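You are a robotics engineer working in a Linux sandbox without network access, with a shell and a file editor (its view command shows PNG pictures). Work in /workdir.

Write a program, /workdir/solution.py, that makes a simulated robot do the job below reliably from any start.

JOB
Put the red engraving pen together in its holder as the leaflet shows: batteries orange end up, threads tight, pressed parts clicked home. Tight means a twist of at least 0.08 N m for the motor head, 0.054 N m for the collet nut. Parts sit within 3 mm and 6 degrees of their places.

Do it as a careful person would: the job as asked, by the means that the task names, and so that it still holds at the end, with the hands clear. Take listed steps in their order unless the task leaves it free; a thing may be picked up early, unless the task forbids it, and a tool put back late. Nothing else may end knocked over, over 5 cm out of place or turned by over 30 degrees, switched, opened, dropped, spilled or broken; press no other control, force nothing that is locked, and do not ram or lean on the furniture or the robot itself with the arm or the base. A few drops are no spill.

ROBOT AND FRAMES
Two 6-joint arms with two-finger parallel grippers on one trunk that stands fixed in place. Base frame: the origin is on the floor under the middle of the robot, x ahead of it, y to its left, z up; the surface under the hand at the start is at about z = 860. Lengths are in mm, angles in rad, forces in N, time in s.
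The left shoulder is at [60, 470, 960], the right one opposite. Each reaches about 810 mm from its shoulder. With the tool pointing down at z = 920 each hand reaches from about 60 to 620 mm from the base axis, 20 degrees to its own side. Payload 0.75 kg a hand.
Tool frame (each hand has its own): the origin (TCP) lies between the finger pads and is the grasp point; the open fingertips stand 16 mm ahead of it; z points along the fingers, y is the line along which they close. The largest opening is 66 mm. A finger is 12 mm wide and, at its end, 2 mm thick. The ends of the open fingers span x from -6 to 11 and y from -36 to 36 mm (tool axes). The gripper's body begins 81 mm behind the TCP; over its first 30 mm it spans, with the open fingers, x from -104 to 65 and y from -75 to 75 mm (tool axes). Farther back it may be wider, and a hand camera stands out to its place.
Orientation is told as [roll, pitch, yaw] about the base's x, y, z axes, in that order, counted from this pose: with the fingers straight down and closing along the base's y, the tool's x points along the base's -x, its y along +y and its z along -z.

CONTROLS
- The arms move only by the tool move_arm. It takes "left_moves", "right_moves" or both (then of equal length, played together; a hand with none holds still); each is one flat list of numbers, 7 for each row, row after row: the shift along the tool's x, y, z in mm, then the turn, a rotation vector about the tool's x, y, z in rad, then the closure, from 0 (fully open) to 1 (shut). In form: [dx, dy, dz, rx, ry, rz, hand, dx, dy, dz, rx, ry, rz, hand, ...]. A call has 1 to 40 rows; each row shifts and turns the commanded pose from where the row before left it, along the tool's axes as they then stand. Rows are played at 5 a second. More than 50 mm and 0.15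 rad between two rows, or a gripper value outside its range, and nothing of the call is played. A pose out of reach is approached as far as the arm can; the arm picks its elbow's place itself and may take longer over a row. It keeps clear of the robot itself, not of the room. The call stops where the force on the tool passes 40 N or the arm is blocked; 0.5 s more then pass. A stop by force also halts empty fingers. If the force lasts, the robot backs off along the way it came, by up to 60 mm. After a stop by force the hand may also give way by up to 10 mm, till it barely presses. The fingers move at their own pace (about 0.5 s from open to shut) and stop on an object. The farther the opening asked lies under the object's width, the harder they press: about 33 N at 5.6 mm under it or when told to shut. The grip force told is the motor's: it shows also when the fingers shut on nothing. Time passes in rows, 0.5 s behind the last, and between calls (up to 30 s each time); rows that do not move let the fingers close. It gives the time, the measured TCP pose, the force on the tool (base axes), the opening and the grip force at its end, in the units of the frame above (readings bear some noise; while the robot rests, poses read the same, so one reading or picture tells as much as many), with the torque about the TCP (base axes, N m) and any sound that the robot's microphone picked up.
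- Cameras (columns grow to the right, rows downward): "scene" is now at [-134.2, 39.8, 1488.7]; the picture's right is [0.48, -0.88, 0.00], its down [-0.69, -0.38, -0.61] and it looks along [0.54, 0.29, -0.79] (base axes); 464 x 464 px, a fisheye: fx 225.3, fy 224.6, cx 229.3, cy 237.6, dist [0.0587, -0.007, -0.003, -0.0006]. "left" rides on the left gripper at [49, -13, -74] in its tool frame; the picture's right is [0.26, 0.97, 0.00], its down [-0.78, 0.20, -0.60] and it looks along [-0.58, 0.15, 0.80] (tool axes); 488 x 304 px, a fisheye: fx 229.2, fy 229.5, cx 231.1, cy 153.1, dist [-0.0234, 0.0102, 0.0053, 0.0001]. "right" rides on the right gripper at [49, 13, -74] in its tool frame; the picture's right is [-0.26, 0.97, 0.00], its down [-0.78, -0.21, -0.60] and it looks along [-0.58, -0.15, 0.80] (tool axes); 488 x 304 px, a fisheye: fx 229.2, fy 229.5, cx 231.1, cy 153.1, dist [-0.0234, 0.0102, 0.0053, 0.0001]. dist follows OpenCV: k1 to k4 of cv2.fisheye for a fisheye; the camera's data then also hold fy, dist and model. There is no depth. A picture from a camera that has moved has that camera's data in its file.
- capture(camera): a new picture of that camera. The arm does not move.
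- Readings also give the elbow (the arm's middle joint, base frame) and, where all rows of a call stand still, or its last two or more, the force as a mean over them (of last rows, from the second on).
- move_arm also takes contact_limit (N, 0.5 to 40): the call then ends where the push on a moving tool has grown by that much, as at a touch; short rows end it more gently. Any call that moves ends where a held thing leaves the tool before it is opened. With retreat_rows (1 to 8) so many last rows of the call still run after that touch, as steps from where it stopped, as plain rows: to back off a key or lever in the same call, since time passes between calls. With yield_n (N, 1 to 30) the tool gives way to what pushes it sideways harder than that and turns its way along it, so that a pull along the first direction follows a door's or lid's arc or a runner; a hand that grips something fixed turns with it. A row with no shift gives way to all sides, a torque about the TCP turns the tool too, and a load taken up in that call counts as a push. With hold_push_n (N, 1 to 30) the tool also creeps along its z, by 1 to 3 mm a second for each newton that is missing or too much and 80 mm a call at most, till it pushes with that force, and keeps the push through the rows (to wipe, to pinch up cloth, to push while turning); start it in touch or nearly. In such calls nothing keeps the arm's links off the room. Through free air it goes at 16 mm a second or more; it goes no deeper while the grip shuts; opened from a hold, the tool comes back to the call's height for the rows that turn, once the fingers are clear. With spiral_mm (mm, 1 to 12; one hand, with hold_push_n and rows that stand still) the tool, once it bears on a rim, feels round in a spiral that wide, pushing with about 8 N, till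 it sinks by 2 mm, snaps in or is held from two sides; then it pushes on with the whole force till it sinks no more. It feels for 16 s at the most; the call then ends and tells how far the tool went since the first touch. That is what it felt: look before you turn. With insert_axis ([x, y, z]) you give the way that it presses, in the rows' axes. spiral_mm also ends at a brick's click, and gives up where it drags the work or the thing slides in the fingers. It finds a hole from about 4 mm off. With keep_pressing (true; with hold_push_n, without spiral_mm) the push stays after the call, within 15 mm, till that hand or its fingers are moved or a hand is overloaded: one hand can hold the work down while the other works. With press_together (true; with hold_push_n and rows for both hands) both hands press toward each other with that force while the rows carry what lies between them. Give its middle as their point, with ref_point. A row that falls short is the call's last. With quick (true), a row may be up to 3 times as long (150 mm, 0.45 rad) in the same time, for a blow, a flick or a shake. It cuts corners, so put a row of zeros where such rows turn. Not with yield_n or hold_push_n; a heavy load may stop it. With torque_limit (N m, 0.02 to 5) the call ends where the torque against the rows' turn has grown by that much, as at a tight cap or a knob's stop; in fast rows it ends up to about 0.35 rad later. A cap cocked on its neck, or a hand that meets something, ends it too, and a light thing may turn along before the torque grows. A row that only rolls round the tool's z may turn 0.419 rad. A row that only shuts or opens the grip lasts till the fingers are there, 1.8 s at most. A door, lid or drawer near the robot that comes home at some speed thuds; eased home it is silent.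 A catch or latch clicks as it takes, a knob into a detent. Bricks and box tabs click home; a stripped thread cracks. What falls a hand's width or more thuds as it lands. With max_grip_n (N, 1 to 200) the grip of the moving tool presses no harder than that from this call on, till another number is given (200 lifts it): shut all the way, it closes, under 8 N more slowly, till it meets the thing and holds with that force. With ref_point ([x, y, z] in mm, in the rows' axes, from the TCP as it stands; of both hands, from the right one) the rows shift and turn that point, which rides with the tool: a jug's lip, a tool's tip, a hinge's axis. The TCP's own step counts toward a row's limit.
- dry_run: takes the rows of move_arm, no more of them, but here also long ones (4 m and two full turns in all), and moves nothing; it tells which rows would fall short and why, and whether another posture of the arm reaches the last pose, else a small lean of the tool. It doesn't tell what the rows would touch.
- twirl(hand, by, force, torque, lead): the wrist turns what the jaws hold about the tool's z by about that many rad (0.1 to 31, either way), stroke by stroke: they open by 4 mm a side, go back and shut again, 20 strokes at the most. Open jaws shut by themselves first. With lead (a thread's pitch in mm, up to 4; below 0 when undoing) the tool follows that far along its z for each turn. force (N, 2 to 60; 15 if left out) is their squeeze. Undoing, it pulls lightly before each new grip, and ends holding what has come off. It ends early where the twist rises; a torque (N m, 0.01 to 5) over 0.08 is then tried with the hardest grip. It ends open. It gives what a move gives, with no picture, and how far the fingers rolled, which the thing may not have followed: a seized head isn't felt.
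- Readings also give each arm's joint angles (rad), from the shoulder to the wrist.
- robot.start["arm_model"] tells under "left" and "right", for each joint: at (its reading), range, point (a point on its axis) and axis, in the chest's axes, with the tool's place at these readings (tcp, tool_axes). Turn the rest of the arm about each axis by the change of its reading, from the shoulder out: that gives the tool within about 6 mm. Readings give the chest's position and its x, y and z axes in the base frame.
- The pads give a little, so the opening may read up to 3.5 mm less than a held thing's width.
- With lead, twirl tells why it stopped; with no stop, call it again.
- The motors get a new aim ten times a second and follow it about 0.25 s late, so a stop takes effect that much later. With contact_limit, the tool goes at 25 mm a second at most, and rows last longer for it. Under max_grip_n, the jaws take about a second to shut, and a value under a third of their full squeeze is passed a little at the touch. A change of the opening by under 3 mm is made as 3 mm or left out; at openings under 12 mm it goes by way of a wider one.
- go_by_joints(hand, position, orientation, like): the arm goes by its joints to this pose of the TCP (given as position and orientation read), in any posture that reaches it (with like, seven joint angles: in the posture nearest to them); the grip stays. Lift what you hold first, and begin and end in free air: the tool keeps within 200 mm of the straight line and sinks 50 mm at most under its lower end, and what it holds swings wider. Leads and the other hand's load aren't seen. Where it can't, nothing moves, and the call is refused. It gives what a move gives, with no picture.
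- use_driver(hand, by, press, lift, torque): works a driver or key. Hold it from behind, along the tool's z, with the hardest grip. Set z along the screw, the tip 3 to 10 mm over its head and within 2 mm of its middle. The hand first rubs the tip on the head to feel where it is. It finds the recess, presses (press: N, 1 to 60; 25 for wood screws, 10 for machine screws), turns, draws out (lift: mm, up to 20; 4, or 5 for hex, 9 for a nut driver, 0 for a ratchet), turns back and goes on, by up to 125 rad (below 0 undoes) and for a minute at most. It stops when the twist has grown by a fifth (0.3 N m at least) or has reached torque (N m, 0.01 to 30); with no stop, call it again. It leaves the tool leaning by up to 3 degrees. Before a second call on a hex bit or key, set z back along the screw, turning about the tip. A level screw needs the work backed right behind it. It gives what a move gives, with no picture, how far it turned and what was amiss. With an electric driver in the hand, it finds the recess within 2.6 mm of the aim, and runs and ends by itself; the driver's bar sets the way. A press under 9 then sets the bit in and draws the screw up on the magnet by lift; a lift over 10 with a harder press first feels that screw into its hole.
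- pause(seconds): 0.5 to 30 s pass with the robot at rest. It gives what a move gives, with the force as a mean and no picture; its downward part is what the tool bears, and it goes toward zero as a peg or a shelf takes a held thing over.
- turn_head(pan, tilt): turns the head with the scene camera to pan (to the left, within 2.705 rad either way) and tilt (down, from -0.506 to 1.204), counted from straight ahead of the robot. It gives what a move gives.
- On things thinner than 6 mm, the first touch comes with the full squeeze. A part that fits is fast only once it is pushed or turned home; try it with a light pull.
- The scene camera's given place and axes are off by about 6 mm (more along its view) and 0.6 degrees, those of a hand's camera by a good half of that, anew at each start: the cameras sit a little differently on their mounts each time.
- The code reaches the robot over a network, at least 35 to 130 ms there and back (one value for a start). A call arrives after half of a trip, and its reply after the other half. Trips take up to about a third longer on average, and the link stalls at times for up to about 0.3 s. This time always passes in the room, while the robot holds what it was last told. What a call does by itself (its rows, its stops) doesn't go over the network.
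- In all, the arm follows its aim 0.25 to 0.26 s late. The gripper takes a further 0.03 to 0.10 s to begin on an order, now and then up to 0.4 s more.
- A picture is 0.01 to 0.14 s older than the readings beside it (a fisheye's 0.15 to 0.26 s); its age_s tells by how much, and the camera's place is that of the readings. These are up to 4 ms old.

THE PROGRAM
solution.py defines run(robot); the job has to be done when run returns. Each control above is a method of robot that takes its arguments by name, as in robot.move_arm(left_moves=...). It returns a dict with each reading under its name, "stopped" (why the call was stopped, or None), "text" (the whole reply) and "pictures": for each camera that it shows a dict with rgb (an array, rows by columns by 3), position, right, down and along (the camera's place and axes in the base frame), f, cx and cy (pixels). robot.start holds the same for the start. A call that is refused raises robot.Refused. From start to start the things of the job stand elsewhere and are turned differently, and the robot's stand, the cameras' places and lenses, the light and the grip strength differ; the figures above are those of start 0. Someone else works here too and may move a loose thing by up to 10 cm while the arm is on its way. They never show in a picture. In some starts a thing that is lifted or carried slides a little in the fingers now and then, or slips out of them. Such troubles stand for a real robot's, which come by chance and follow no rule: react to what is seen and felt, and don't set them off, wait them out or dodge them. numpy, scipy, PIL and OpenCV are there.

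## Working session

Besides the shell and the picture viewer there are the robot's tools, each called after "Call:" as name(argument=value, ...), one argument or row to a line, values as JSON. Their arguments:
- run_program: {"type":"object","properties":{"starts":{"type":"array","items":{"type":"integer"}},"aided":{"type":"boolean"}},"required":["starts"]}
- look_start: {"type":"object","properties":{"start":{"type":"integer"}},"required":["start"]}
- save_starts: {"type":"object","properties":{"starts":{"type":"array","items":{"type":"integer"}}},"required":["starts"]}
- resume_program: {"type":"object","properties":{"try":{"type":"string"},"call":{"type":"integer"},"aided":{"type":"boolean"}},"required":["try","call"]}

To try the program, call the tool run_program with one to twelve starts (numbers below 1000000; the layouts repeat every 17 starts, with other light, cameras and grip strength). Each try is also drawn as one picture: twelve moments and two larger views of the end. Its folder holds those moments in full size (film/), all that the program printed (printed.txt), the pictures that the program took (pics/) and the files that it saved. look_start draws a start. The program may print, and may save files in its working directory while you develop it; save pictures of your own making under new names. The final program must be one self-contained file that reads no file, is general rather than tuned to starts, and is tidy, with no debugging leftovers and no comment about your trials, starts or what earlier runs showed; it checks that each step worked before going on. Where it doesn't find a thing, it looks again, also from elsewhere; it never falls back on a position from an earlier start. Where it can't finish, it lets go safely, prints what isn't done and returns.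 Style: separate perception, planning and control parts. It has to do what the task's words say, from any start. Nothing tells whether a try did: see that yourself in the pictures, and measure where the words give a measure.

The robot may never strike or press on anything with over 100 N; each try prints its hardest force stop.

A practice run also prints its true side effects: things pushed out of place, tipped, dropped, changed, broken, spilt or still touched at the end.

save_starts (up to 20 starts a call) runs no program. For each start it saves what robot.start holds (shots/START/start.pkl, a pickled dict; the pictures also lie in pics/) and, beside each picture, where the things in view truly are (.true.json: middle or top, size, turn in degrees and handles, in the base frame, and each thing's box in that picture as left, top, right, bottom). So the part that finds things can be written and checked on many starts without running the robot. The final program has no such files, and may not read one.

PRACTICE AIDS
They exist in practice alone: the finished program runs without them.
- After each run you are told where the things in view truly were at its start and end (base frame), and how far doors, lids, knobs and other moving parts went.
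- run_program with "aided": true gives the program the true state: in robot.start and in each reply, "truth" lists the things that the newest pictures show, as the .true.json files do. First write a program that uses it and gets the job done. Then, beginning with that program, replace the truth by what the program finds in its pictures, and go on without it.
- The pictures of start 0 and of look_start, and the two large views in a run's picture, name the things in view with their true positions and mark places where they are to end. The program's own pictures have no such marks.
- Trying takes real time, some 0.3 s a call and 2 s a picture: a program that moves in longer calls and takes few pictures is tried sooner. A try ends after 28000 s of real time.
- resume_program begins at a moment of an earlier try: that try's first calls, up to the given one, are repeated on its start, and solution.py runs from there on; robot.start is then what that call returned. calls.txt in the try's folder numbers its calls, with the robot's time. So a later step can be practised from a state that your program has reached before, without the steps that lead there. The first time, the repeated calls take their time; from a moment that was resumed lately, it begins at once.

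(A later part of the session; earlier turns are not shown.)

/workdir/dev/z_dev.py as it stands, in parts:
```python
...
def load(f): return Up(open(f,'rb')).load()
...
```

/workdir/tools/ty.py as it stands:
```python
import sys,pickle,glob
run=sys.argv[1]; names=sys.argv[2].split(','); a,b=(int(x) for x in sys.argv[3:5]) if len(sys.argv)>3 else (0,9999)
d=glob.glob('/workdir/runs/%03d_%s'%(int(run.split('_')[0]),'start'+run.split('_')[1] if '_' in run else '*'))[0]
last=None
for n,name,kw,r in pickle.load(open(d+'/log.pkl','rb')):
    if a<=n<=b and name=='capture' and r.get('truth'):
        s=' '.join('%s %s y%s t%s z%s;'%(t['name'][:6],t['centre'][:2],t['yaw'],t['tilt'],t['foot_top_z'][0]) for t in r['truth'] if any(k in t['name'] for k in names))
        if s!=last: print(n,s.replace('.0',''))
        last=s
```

View /workdir/tmp/a.png

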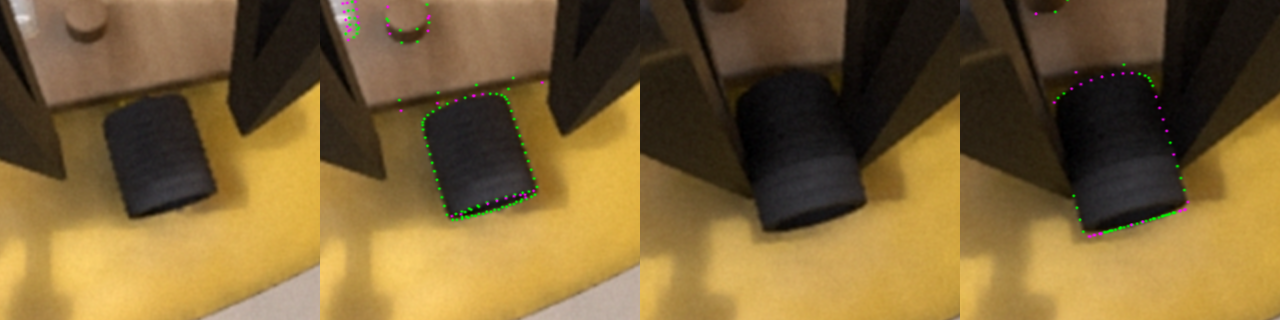

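View /workdir/runs/052_start60/film.png

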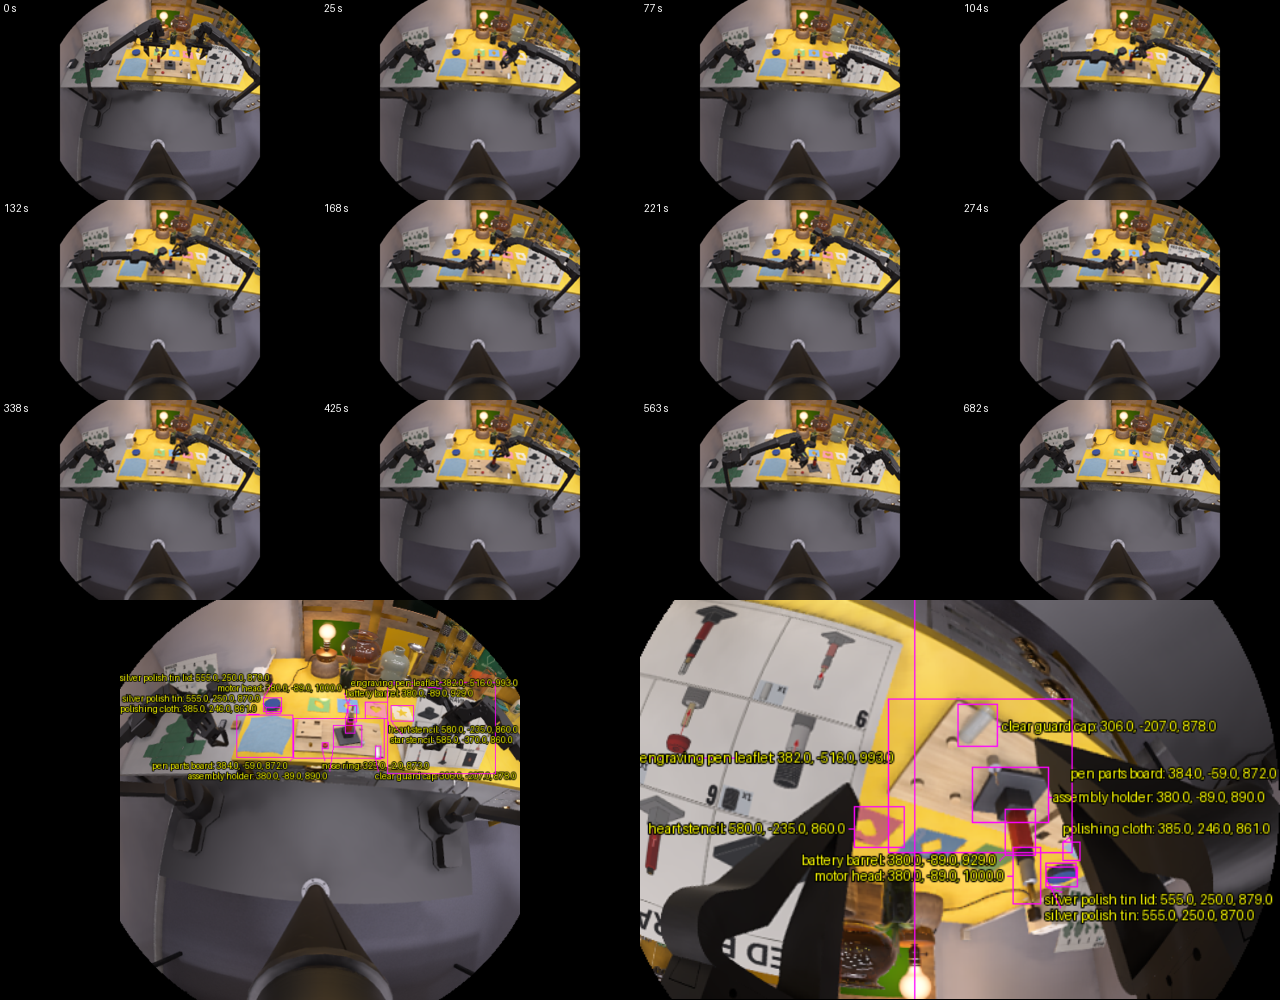

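```bash
cd /workdir && ./pr 52_59 170 | sed -n '/STEP 2/,/STEP 3/p' | head -60
```

```text
== STEP 2 second battery call 136 t=227 real 256
136-136 grasp right t45 h61 part-tilt 45
140-142 look second 0.69 r:0.62/0.69[-0.4 -0.7 -1.3] mv0.3/0.1
143-147 align [0.1 -0.7 -1.9]
147-149 sink [0.7 -0.1 2.4]
149-150 set_width width 9.2
150-152 look second 0.49 r:0.52/0.49[-0.1 -0.3 -0.3] mv1.1/1.1
153-153 seating t44 h50
155-158 look second 0.56 l:0.40/0.46[-0.1 -0.3 0.1] r:0.52/0.64[0.3 0.1 0. ] mv0.7/0.9 rel[-0.6 2. 117.1] lean1.0
159-162 look second 0.46 l:0.39/0.35[0.4 0.2 0.1] r:0.53/0.57[-1.1 0.7 -0.4] mv0.5/0.6 rel[-0.6 -1.5 101.2] lean0.4
162-166 align [0.4 0.3 0.4]
166-169 sink [-0.2 -0.1 -0.6]
169-181 sink [-1. -1.2 -3.5]
182-185 look second 0.51 l:0.41/0.40[-0. -0.1 0.1] r:0.51/0.61[0. 0.1 0.6] mv0.3/0.3 rel[-0.4 1.1 104.2] lean0.3
185-192 align [0.7 -0.3 -0.6]
192-195 sink [0.2 -0.8 1.7]
195-206 sink [-0.6 -1. -3.5]
207-210 look second 0.53 l:0.40/0.44[-0. -0.1 -0.1] r:0.53/0.61[-0. -0.1 0.8] mv0.1/0.4 rel[3.2 1.4 104. ] lean0.2
210-217 align [0.5 -0.1 0.6]
217-220 sink [0.9 0.5 0.7]
220-232 sink [-0.7 -0.3 -3.6]
233-236 look second 0.50 l:0.39/0.36[-0.1 -0.2 0.2] r:0.53/0.62[0.2 0.4 2.2] mv0.2/0.3 rel[-0.4 0.7 107.1] lean0.2
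236-238 align [0.5 -0.3 -0.9]
238-241 sink [0.5 -0.5 -0.3]
241-252 sink [-1.5 -0.9 -3.9]
253-256 look second 0.55 l:0.40/0.46[-0.2 -0.2 -0. ] r:0.54/0.62[-0.4 -0.3 0.6] mv0.1/0.1 rel[1.1 0. 104.2] lean0.3
256-258 align [-0.4 0.3 -0. ]
258-261 sink [-0.7 -0. -0.5]
261-270 sink [-0.1 0.2 -3.6]
271-274 look second 0.51 l:0.39/0.38[-0. -0.1 0. ] r:0.53/0.63[0.1 -0.1 0.8] mv1.4/0.4 rel[-0.2 0.1 104.5] lean0.1
274-280 align [-0.7 0.2 -1. ]
280-283 sink [-0.4 0.3 0.6]
283-291 sink [-0.2 -0.6 -2.4]
295-298 look second 0.09 l:0.39/0.14[-0.1 -0.1 -0. ] r:0.36/0.05[-0.1 0. 0.1] mv2.1/0.3 rel[-0.1 0.1 66.9] lean0.3
 TRUE battery b [455.0, -59.0] y180 t0 z[881.0, 977.0]; battery [455.0, -59.0] y-114 t0 z[929.0, 974.0]; assembly [455.0, -60.0] y-90 t0 z[869.0, 911.0];
== STEP 3 motor head call 298 t=444 real 536
```

```bash
cd /workdir && ./pr 52_59 170 | sed -n '/STEP 5/,/STEP 7/p' | head -60; python tools/ty.py 52_59 ring,burr 500 610
```

```text
== STEP 5 nose ring call 485 t=769 real 971
485-485 grasp right t35 h41 part-tilt 35
491-493 look nose r 0.69 r:0.62/0.69[0.2 0.5 -0.9] mv0.3/0.1
494-495 align [0.4 -0.3 -0.5]
495-496 sink [0.4 -0.4 -0.6]
496-497 set_width width 24.1
497-499 look nose r 0.66 r:0.58/0.66[0.2 -0.1 0.3] mv0.4/0.1
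500-500 seating t35 h49
503-506 look nose r 0.56 l:0.49/0.41[-0.1 -0.9 0.2] r:0.59/0.64[0.1 0.1 0.2] mv0.3/0.6 rel[0.2 1.6 90.7] lean0.9
507-510 look nose r 0.51 l:0.46/0.32[0.1 0.1 0.2] r:0.58/0.61[-0.3 -0.4 0.5] mv0.2/0.3 rel[-0. 0.4 72. ] lean0.3
510-511 align [-0. -0.1 0.2]
511-514 sink [0.9 0.5 1. ]
514-524 sink [0.3 -0.1 -1.4]
524-525 press 6 [-0.2 -0.4 -1.9]
525-526 press 12 [-0.4 0.2 -1.5]
 ![527 move_arm] heard: snap
526-527 press 17 [-0.6 0.2 -0.3]
531-534 look nose r 0.47 l:0.47/0.35[0.1 -0.1 -0.1] r:0.52/0.53[-0.1 0.1 0.1] mv0.5/0.1 rel[0.1 -0.1 44.5] lean0.1
 TRUE nose ring [456.0, -60.0] y-83 t0 z[1011.0, 1020.0]; assembly [456.0, -60.0] y-92 t0 z[869.0, 911.0];
== STEP 6 burr call 534 t=831 real 1061
534-534 grasp right t45 h1 part-tilt 45
538-540 look burr 0.46 r:0.44/0.46[0. 0.4 -0.6] mv0.8/0.2
541-546 align [-0.3 -0.2 -0.3]
546-549 sink [-0.2 -0.1 0.9]
549-550 set_width width 1.1
550-552 look burr 0.57 r:0.37/0.57[0.3 0.2 -0.6] mv0.4/0.1
553-553 seating t45 h49
556-559 look burr 0.38 l:0.49/0.23[0.7 -0.8 -0.6] r:0.50/0.52[0. 0.2 0.3] mv0.7/0.9 rel[2.1 -2. 96.6] lean0.4
560-563 look burr 0.47 l:0.52/0.39[0.1 -0.2 -0.1] r:0.55/0.53[0.1 0.2 -0.3] mv0.3/0.2 rel[-0.5 -1.3 75.5] lean0.4
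563-571 align [-1.3 0.3 -1.1]
571-574 sink [-2.5 -1.2 -5. ]
574-577 look burr 0.43 l:0.51/0.34[-0.1 -0. -0.2] r:0.56/0.51[0.3 -0.3 0.1] mv0.2/0.1 rel[1.1 1.1 66. ] lean2.1
578-581 look burr 0.45 l:0.52/0.35[0.1 0. -0.1] r:0.54/0.54[0.2 -0. -0.3] mv0.1/0.0 rel[-1.3 3. 74.3] lean1.1
581-587 align [0.4 0.1 -0. ]
587-593 sink [0.4 0.4 1.9]
 ![598 move_arm] heard: snap
593-598 sink [0.1 0.6 -0.2]
602-605 look burr 0.44 l:0.50/0.35[0. 0.1 0. ] r:0.50/0.52[0.5 -0.4 0.5] mv0.5/0.2 rel[-0. 0.1 55.1] lean0.2
 TRUE yellow-ba [456.0, -61.0] y-40 t0 z[1022.0, 1060.0]; assembly [456.0, -60.0] y-92 t0 z[869.0, 911.0];
== STEP 7 collet nut call 605 t=935 real 1164
505 nose r [457, -61] y-83 t0 z1057; yellow [396, -152] y-90 t2 z874;
509 nose r [456, -61] y-82 t1 z1038; yellow [396, -152] y-90 t2 z874;
533 nose r [456, -60] y-83 t0 z1011; yellow [396, -152] y-90 t2 z874;
558 nose r [456, -60] y-83 t0 z1011; yellow [454, -63] y-42 t1 z1064;
562 nose r [456, -60] y-83 t0 z1011; yellow [454, -60] y-41 t1 z1042;
576 nose r [457, -59] y-81 t1 z1011; yellow [458, -60] y-41 t1 z1033;
580 nose r [456, -60] y-81 t0 z1011; yellow [459, -59] y-40 t2 z1041;
604 nose r [456, -61] y-81 t0 z1011; yellow [456, -61] y-40 t0 z1022;
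```

```bash
cd /workdir; for s in 52 53; do ./pr 52_$s 170 | sed -n '/STEP 6/,/STEP 7/p' | tail -9; done; grep -l 'snap' runs/*/printed.txt | wc -l
```

```text
445-445 seating t44 h-53
448-451 look burr 0.44 l:0.41/0.35[0.3 0.2 0.6] r:0.52/0.52[-0. 1. -0.9] mv1.2/1.7 rel[-0.1 3.6 87.9] lean2.4
452-455 look burr 0.47 l:0.44/0.39[0.4 0.2 -0.6] r:0.54/0.53[-0.2 0.1 0.2] mv0.5/0.1 rel[0.6 -0.7 73.1] lean0.1
455-460 align [0.4 0.1 1.1]
460-465 sink [3. -0.1 3.9]
465-473 sink [1.5 -1. -2.1]
477-480 look burr 0.33 l:0.35/0.30[-0.3 0. 0.4] r:0.50/0.36[0.1 -0.1 -0.1] mv1.2/0.3 rel[0.1 0.1 56.8] lean0.3
 TRUE yellow-ba [451.0, -11.0] y-96 t0 z[1023.0, 1061.0]; assembly [451.0, -11.0] y-100 t0 z[869.0, 911.0];
== STEP 7 collet nut call 480 t=737 real 912
 ![467 move_arm] heard: snap
462-471 sink [-0.5 0.7 -3.4]
472-475 look burr 0.24 l:0.22/0.26[-0.2 0.5 -1.9] r:0.39/0.22[0.1 -0.3 -0. ] mv0.9/2.9 rel[-1.6 -2. 72. ] lean2.4
475-482 align [-0.2 -0.1 -0.2]
482-488 sink [0.8 -1.3 1. ]
488-498 sink [0.3 -0.1 -1.2]
502-505 look burr 0.39 l:0.38/0.34[0.8 -0.8 1.7] r:0.56/0.44[-0.3 0.2 0.1] mv0.1/0.3 rel[0. -0.1 55.6] lean0.3
 TRUE yellow-ba [353.0, -11.0] y-95 t0 z[1022.0, 1060.0]; assembly [354.0, -10.0] y-93 t0 z[869.0, 911.0];
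== STEP 7 collet nut call 505 t=798 real 1043
7
```

```bash
cd /workdir && ls; ls tmp | head -50; python - <<'E'
import pickle,numpy as np
np.set_printoptions(precision=2,suppress=True,linewidth=200)
L=pickle.load(open('runs/052_start59/log.pkl','rb'))
for n,name,kw,d in L:
    if 586<=n<=603 and name!='capture':
        print(n,name,{k:(len(v)//7 if 'moves' in k else v) for k,v in kw.items() if k not in('position','orientation','like')},d['right_position'],d['right_contact_force'],d['right_grip_width'],d['clock'],d.get('heard'))
E
```

```text
__pycache__
dev
mk
old
pics
pr
ps
runs
shots
solution.py
start0
tmp
tools
a.png
b.png
ba.pkl
fing.pkl
fing2.pkl
found0.pkl
found1.pkl
hm.py
l
leaf0.png
leaf1.png
leaf10.png
leaf2.png
leaf3.png
leaf4.png
leaf5.png
leaf6.png
leaf7.png
leaf8.png
leaf9.png
m1.py
o0
o1
p.py
s0_left.png
s0_right.png
s0_scene.png
scenes.png
t1.py
t10.py
t11.py
t12.py
t13.py
t14.py
t2.py
t3.py
t4.py
t5.py
t6.py
t7.py
t8.py
t9.py
586 move_arm {'right_moves': 9} [453.6, -71.0, 1074.6] [1.9, 0.6, 2.6] 1.1 914.3 None
587 move_arm {'right_moves': 9} [452.2, -71.1, 1072.0] [2.3, 1.3, 3.1] 1.1 916.7 None
588 move_arm {'right_moves': 2} [452.6, -71.0, 1070.8] [1.4, 1.3, 2.9] 1.1 917.8 None
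589 move_arm {'right_moves': 2} [452.6, -71.4, 1069.6] [1.3, 1.6, 2.7] 1.1 918.8 None
590 move_arm {'right_moves': 2} [452.6, -71.4, 1069.3] [1.2, 0.7, 2.8] 1.1 919.8 None
591 move_arm {'right_moves': 2} [452.1, -71.8, 1065.4] [-1.2, -1.6, 0.8] 1.1 920.8 None
592 move_arm {'right_moves': 2} [452.8, -71.8, 1064.9] [-0.3, 0.3, 1.7] 1.1 921.8 None
593 move_arm {'right_moves': 2} [452.3, -71.5, 1062.1] [0.6, 0.6, 3.2] 1.1 922.8 None
594 move_arm {'right_moves': 2} [452.4, -71.3, 1059.0] [-3.2, -2.0, 2.3] 1.1 924.0 None
595 move_arm {'right_moves': 2} [452.4, -71.6, 1059.1] [-2.4, -2.5, 2.0] 1.1 925.0 None
596 move_arm {'right_moves': 2} [452.7, -71.8, 1058.9] [-2.6, -2.9, 5.2] 1.1 926.0 None
597 move_arm {'right_moves': 2} [452.8, -71.8, 1058.8] [1.3, 0.7, 10.8] 1.1 927.0 None
598 move_arm {'right_moves': 2} [452.6, -71.8, 1057.8] [3.0, 2.1, 14.1] 1.1 928.0 snap
599 move_arm {'right_moves': 1} [452.3, -71.7, 1058.0] [3.1, 3.1, 0.7] 1.1 928.8 None
600 move_arm {'right_moves': 1, 'max_grip_n': 200.0} [452.0, -72.1, 1057.4] [-2.7, -2.6, -2.4] 20.0 930.2 None
601 move_arm {'right_moves': 9} [453.1, -71.1, 1089.6] [-0.6, -0.4, -3.4] 20.0 932.7 None
602 move_arm {'right_moves': 1, 'max_grip_n': 200.0} [453.0, -71.2, 1091.6] [2.2, 1.4, -1.0] 66.1 933.7 None
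603 pause {'seconds': 0.5} [453.1, -71.2, 1092.0] [2.3, 2.4, -0.3] 66.1 934.8 None
```

```bash
cd /workdir; python -c "
import cv2,glob
for f in sorted(glob.glob('tmp/leaf*.png')): print(f,cv2.imread(f).shape)"
```

```text
tmp/leaf0.png (1267, 1534, 3)
tmp/leaf1.png (1267, 1534, 3)
tmp/leaf10.png (1267, 1534, 3)
tmp/leaf2.png (1267, 1534, 3)
tmp/leaf3.png (1267, 1534, 3)
tmp/leaf4.png (1267, 1534, 3)
tmp/leaf5.png (1267, 1534, 3)
tmp/leaf6.png (1267, 1534, 3)
tmp/leaf7.png (1267, 1534, 3)
tmp/leaf8.png (1267, 1534, 3)
tmp/leaf9.png (1267, 1534, 3)
```

View /workdir/tmp/leaf4.png

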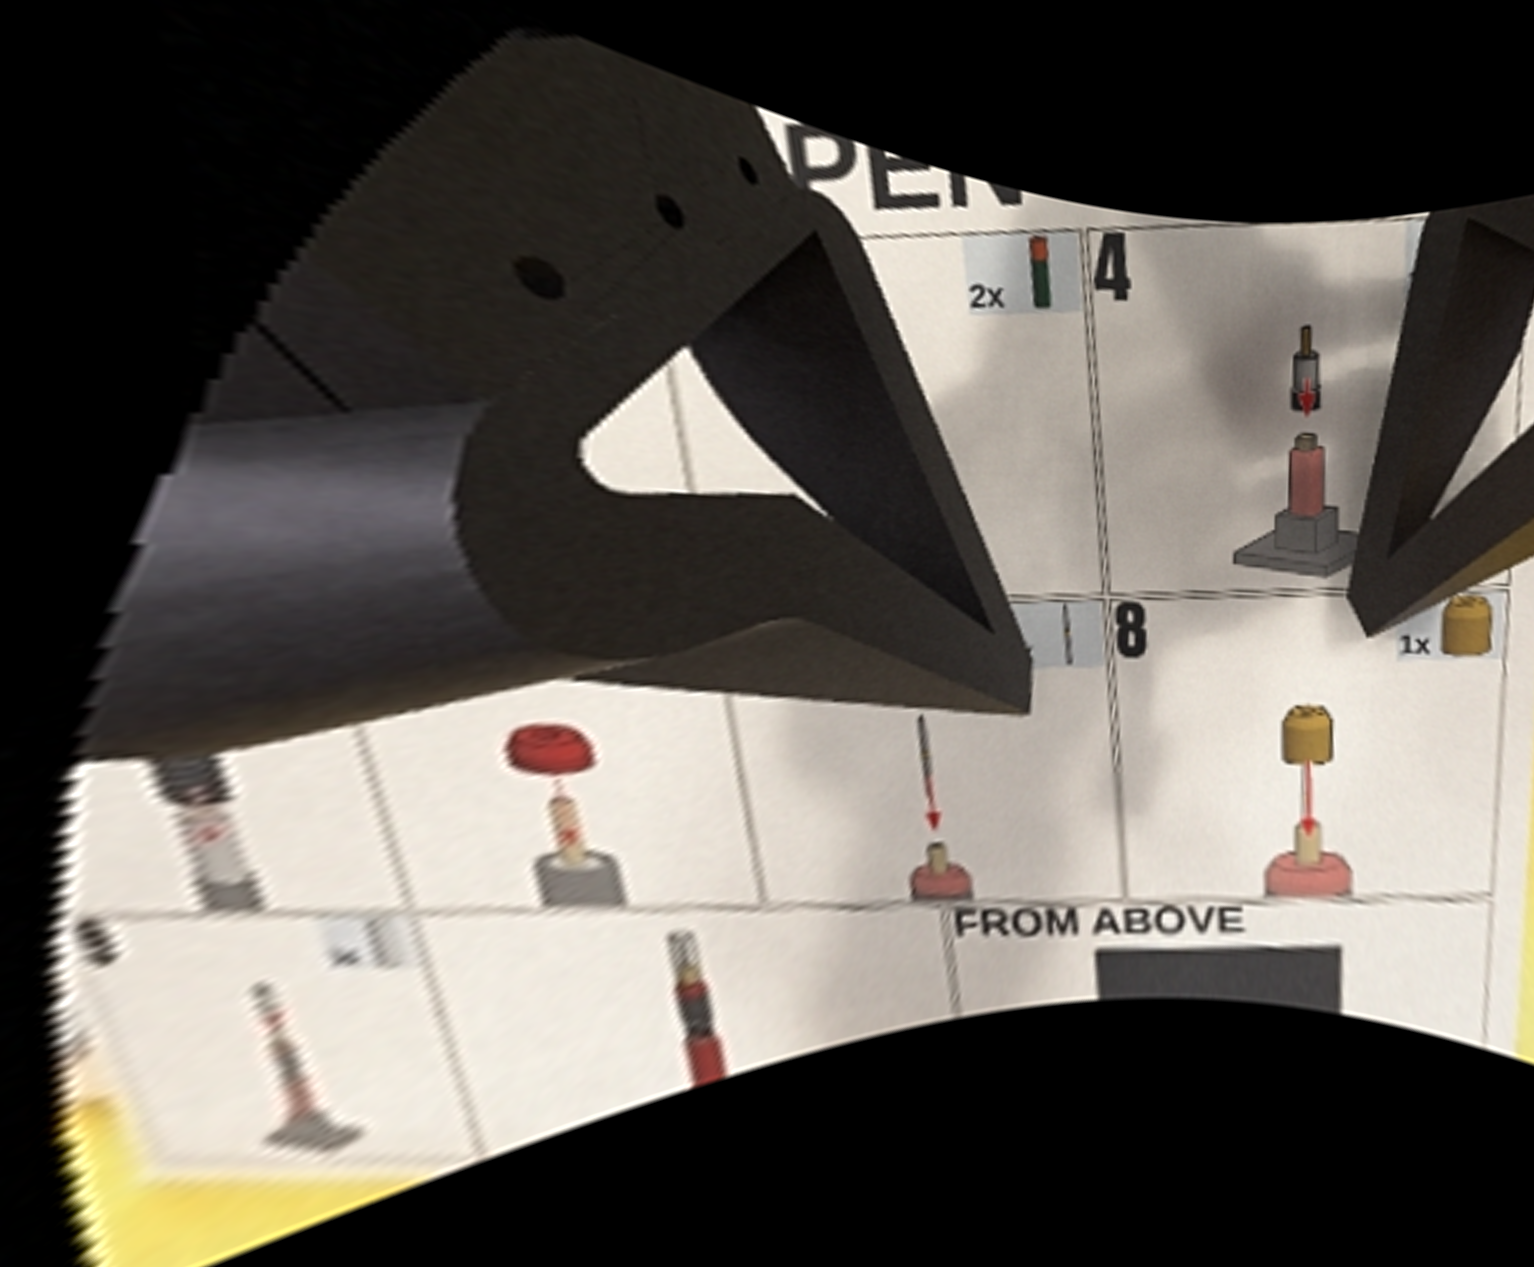

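```bash
cd /workdir && python - <<'E'
import cv2,numpy as np
ims=[cv2.resize(cv2.imread(f'tmp/leaf{i}.png'),None,fx=.4,fy=.4,interpolation=cv2.INTER_AREA) for i in (0,1,2,3,5,6,7,8,9)]
cv2.imwrite('tmp/a.png',np.vstack([np.hstack(ims[i:i+3]) for i in (0,3,6)]))
E
```

```text
(no output)
```

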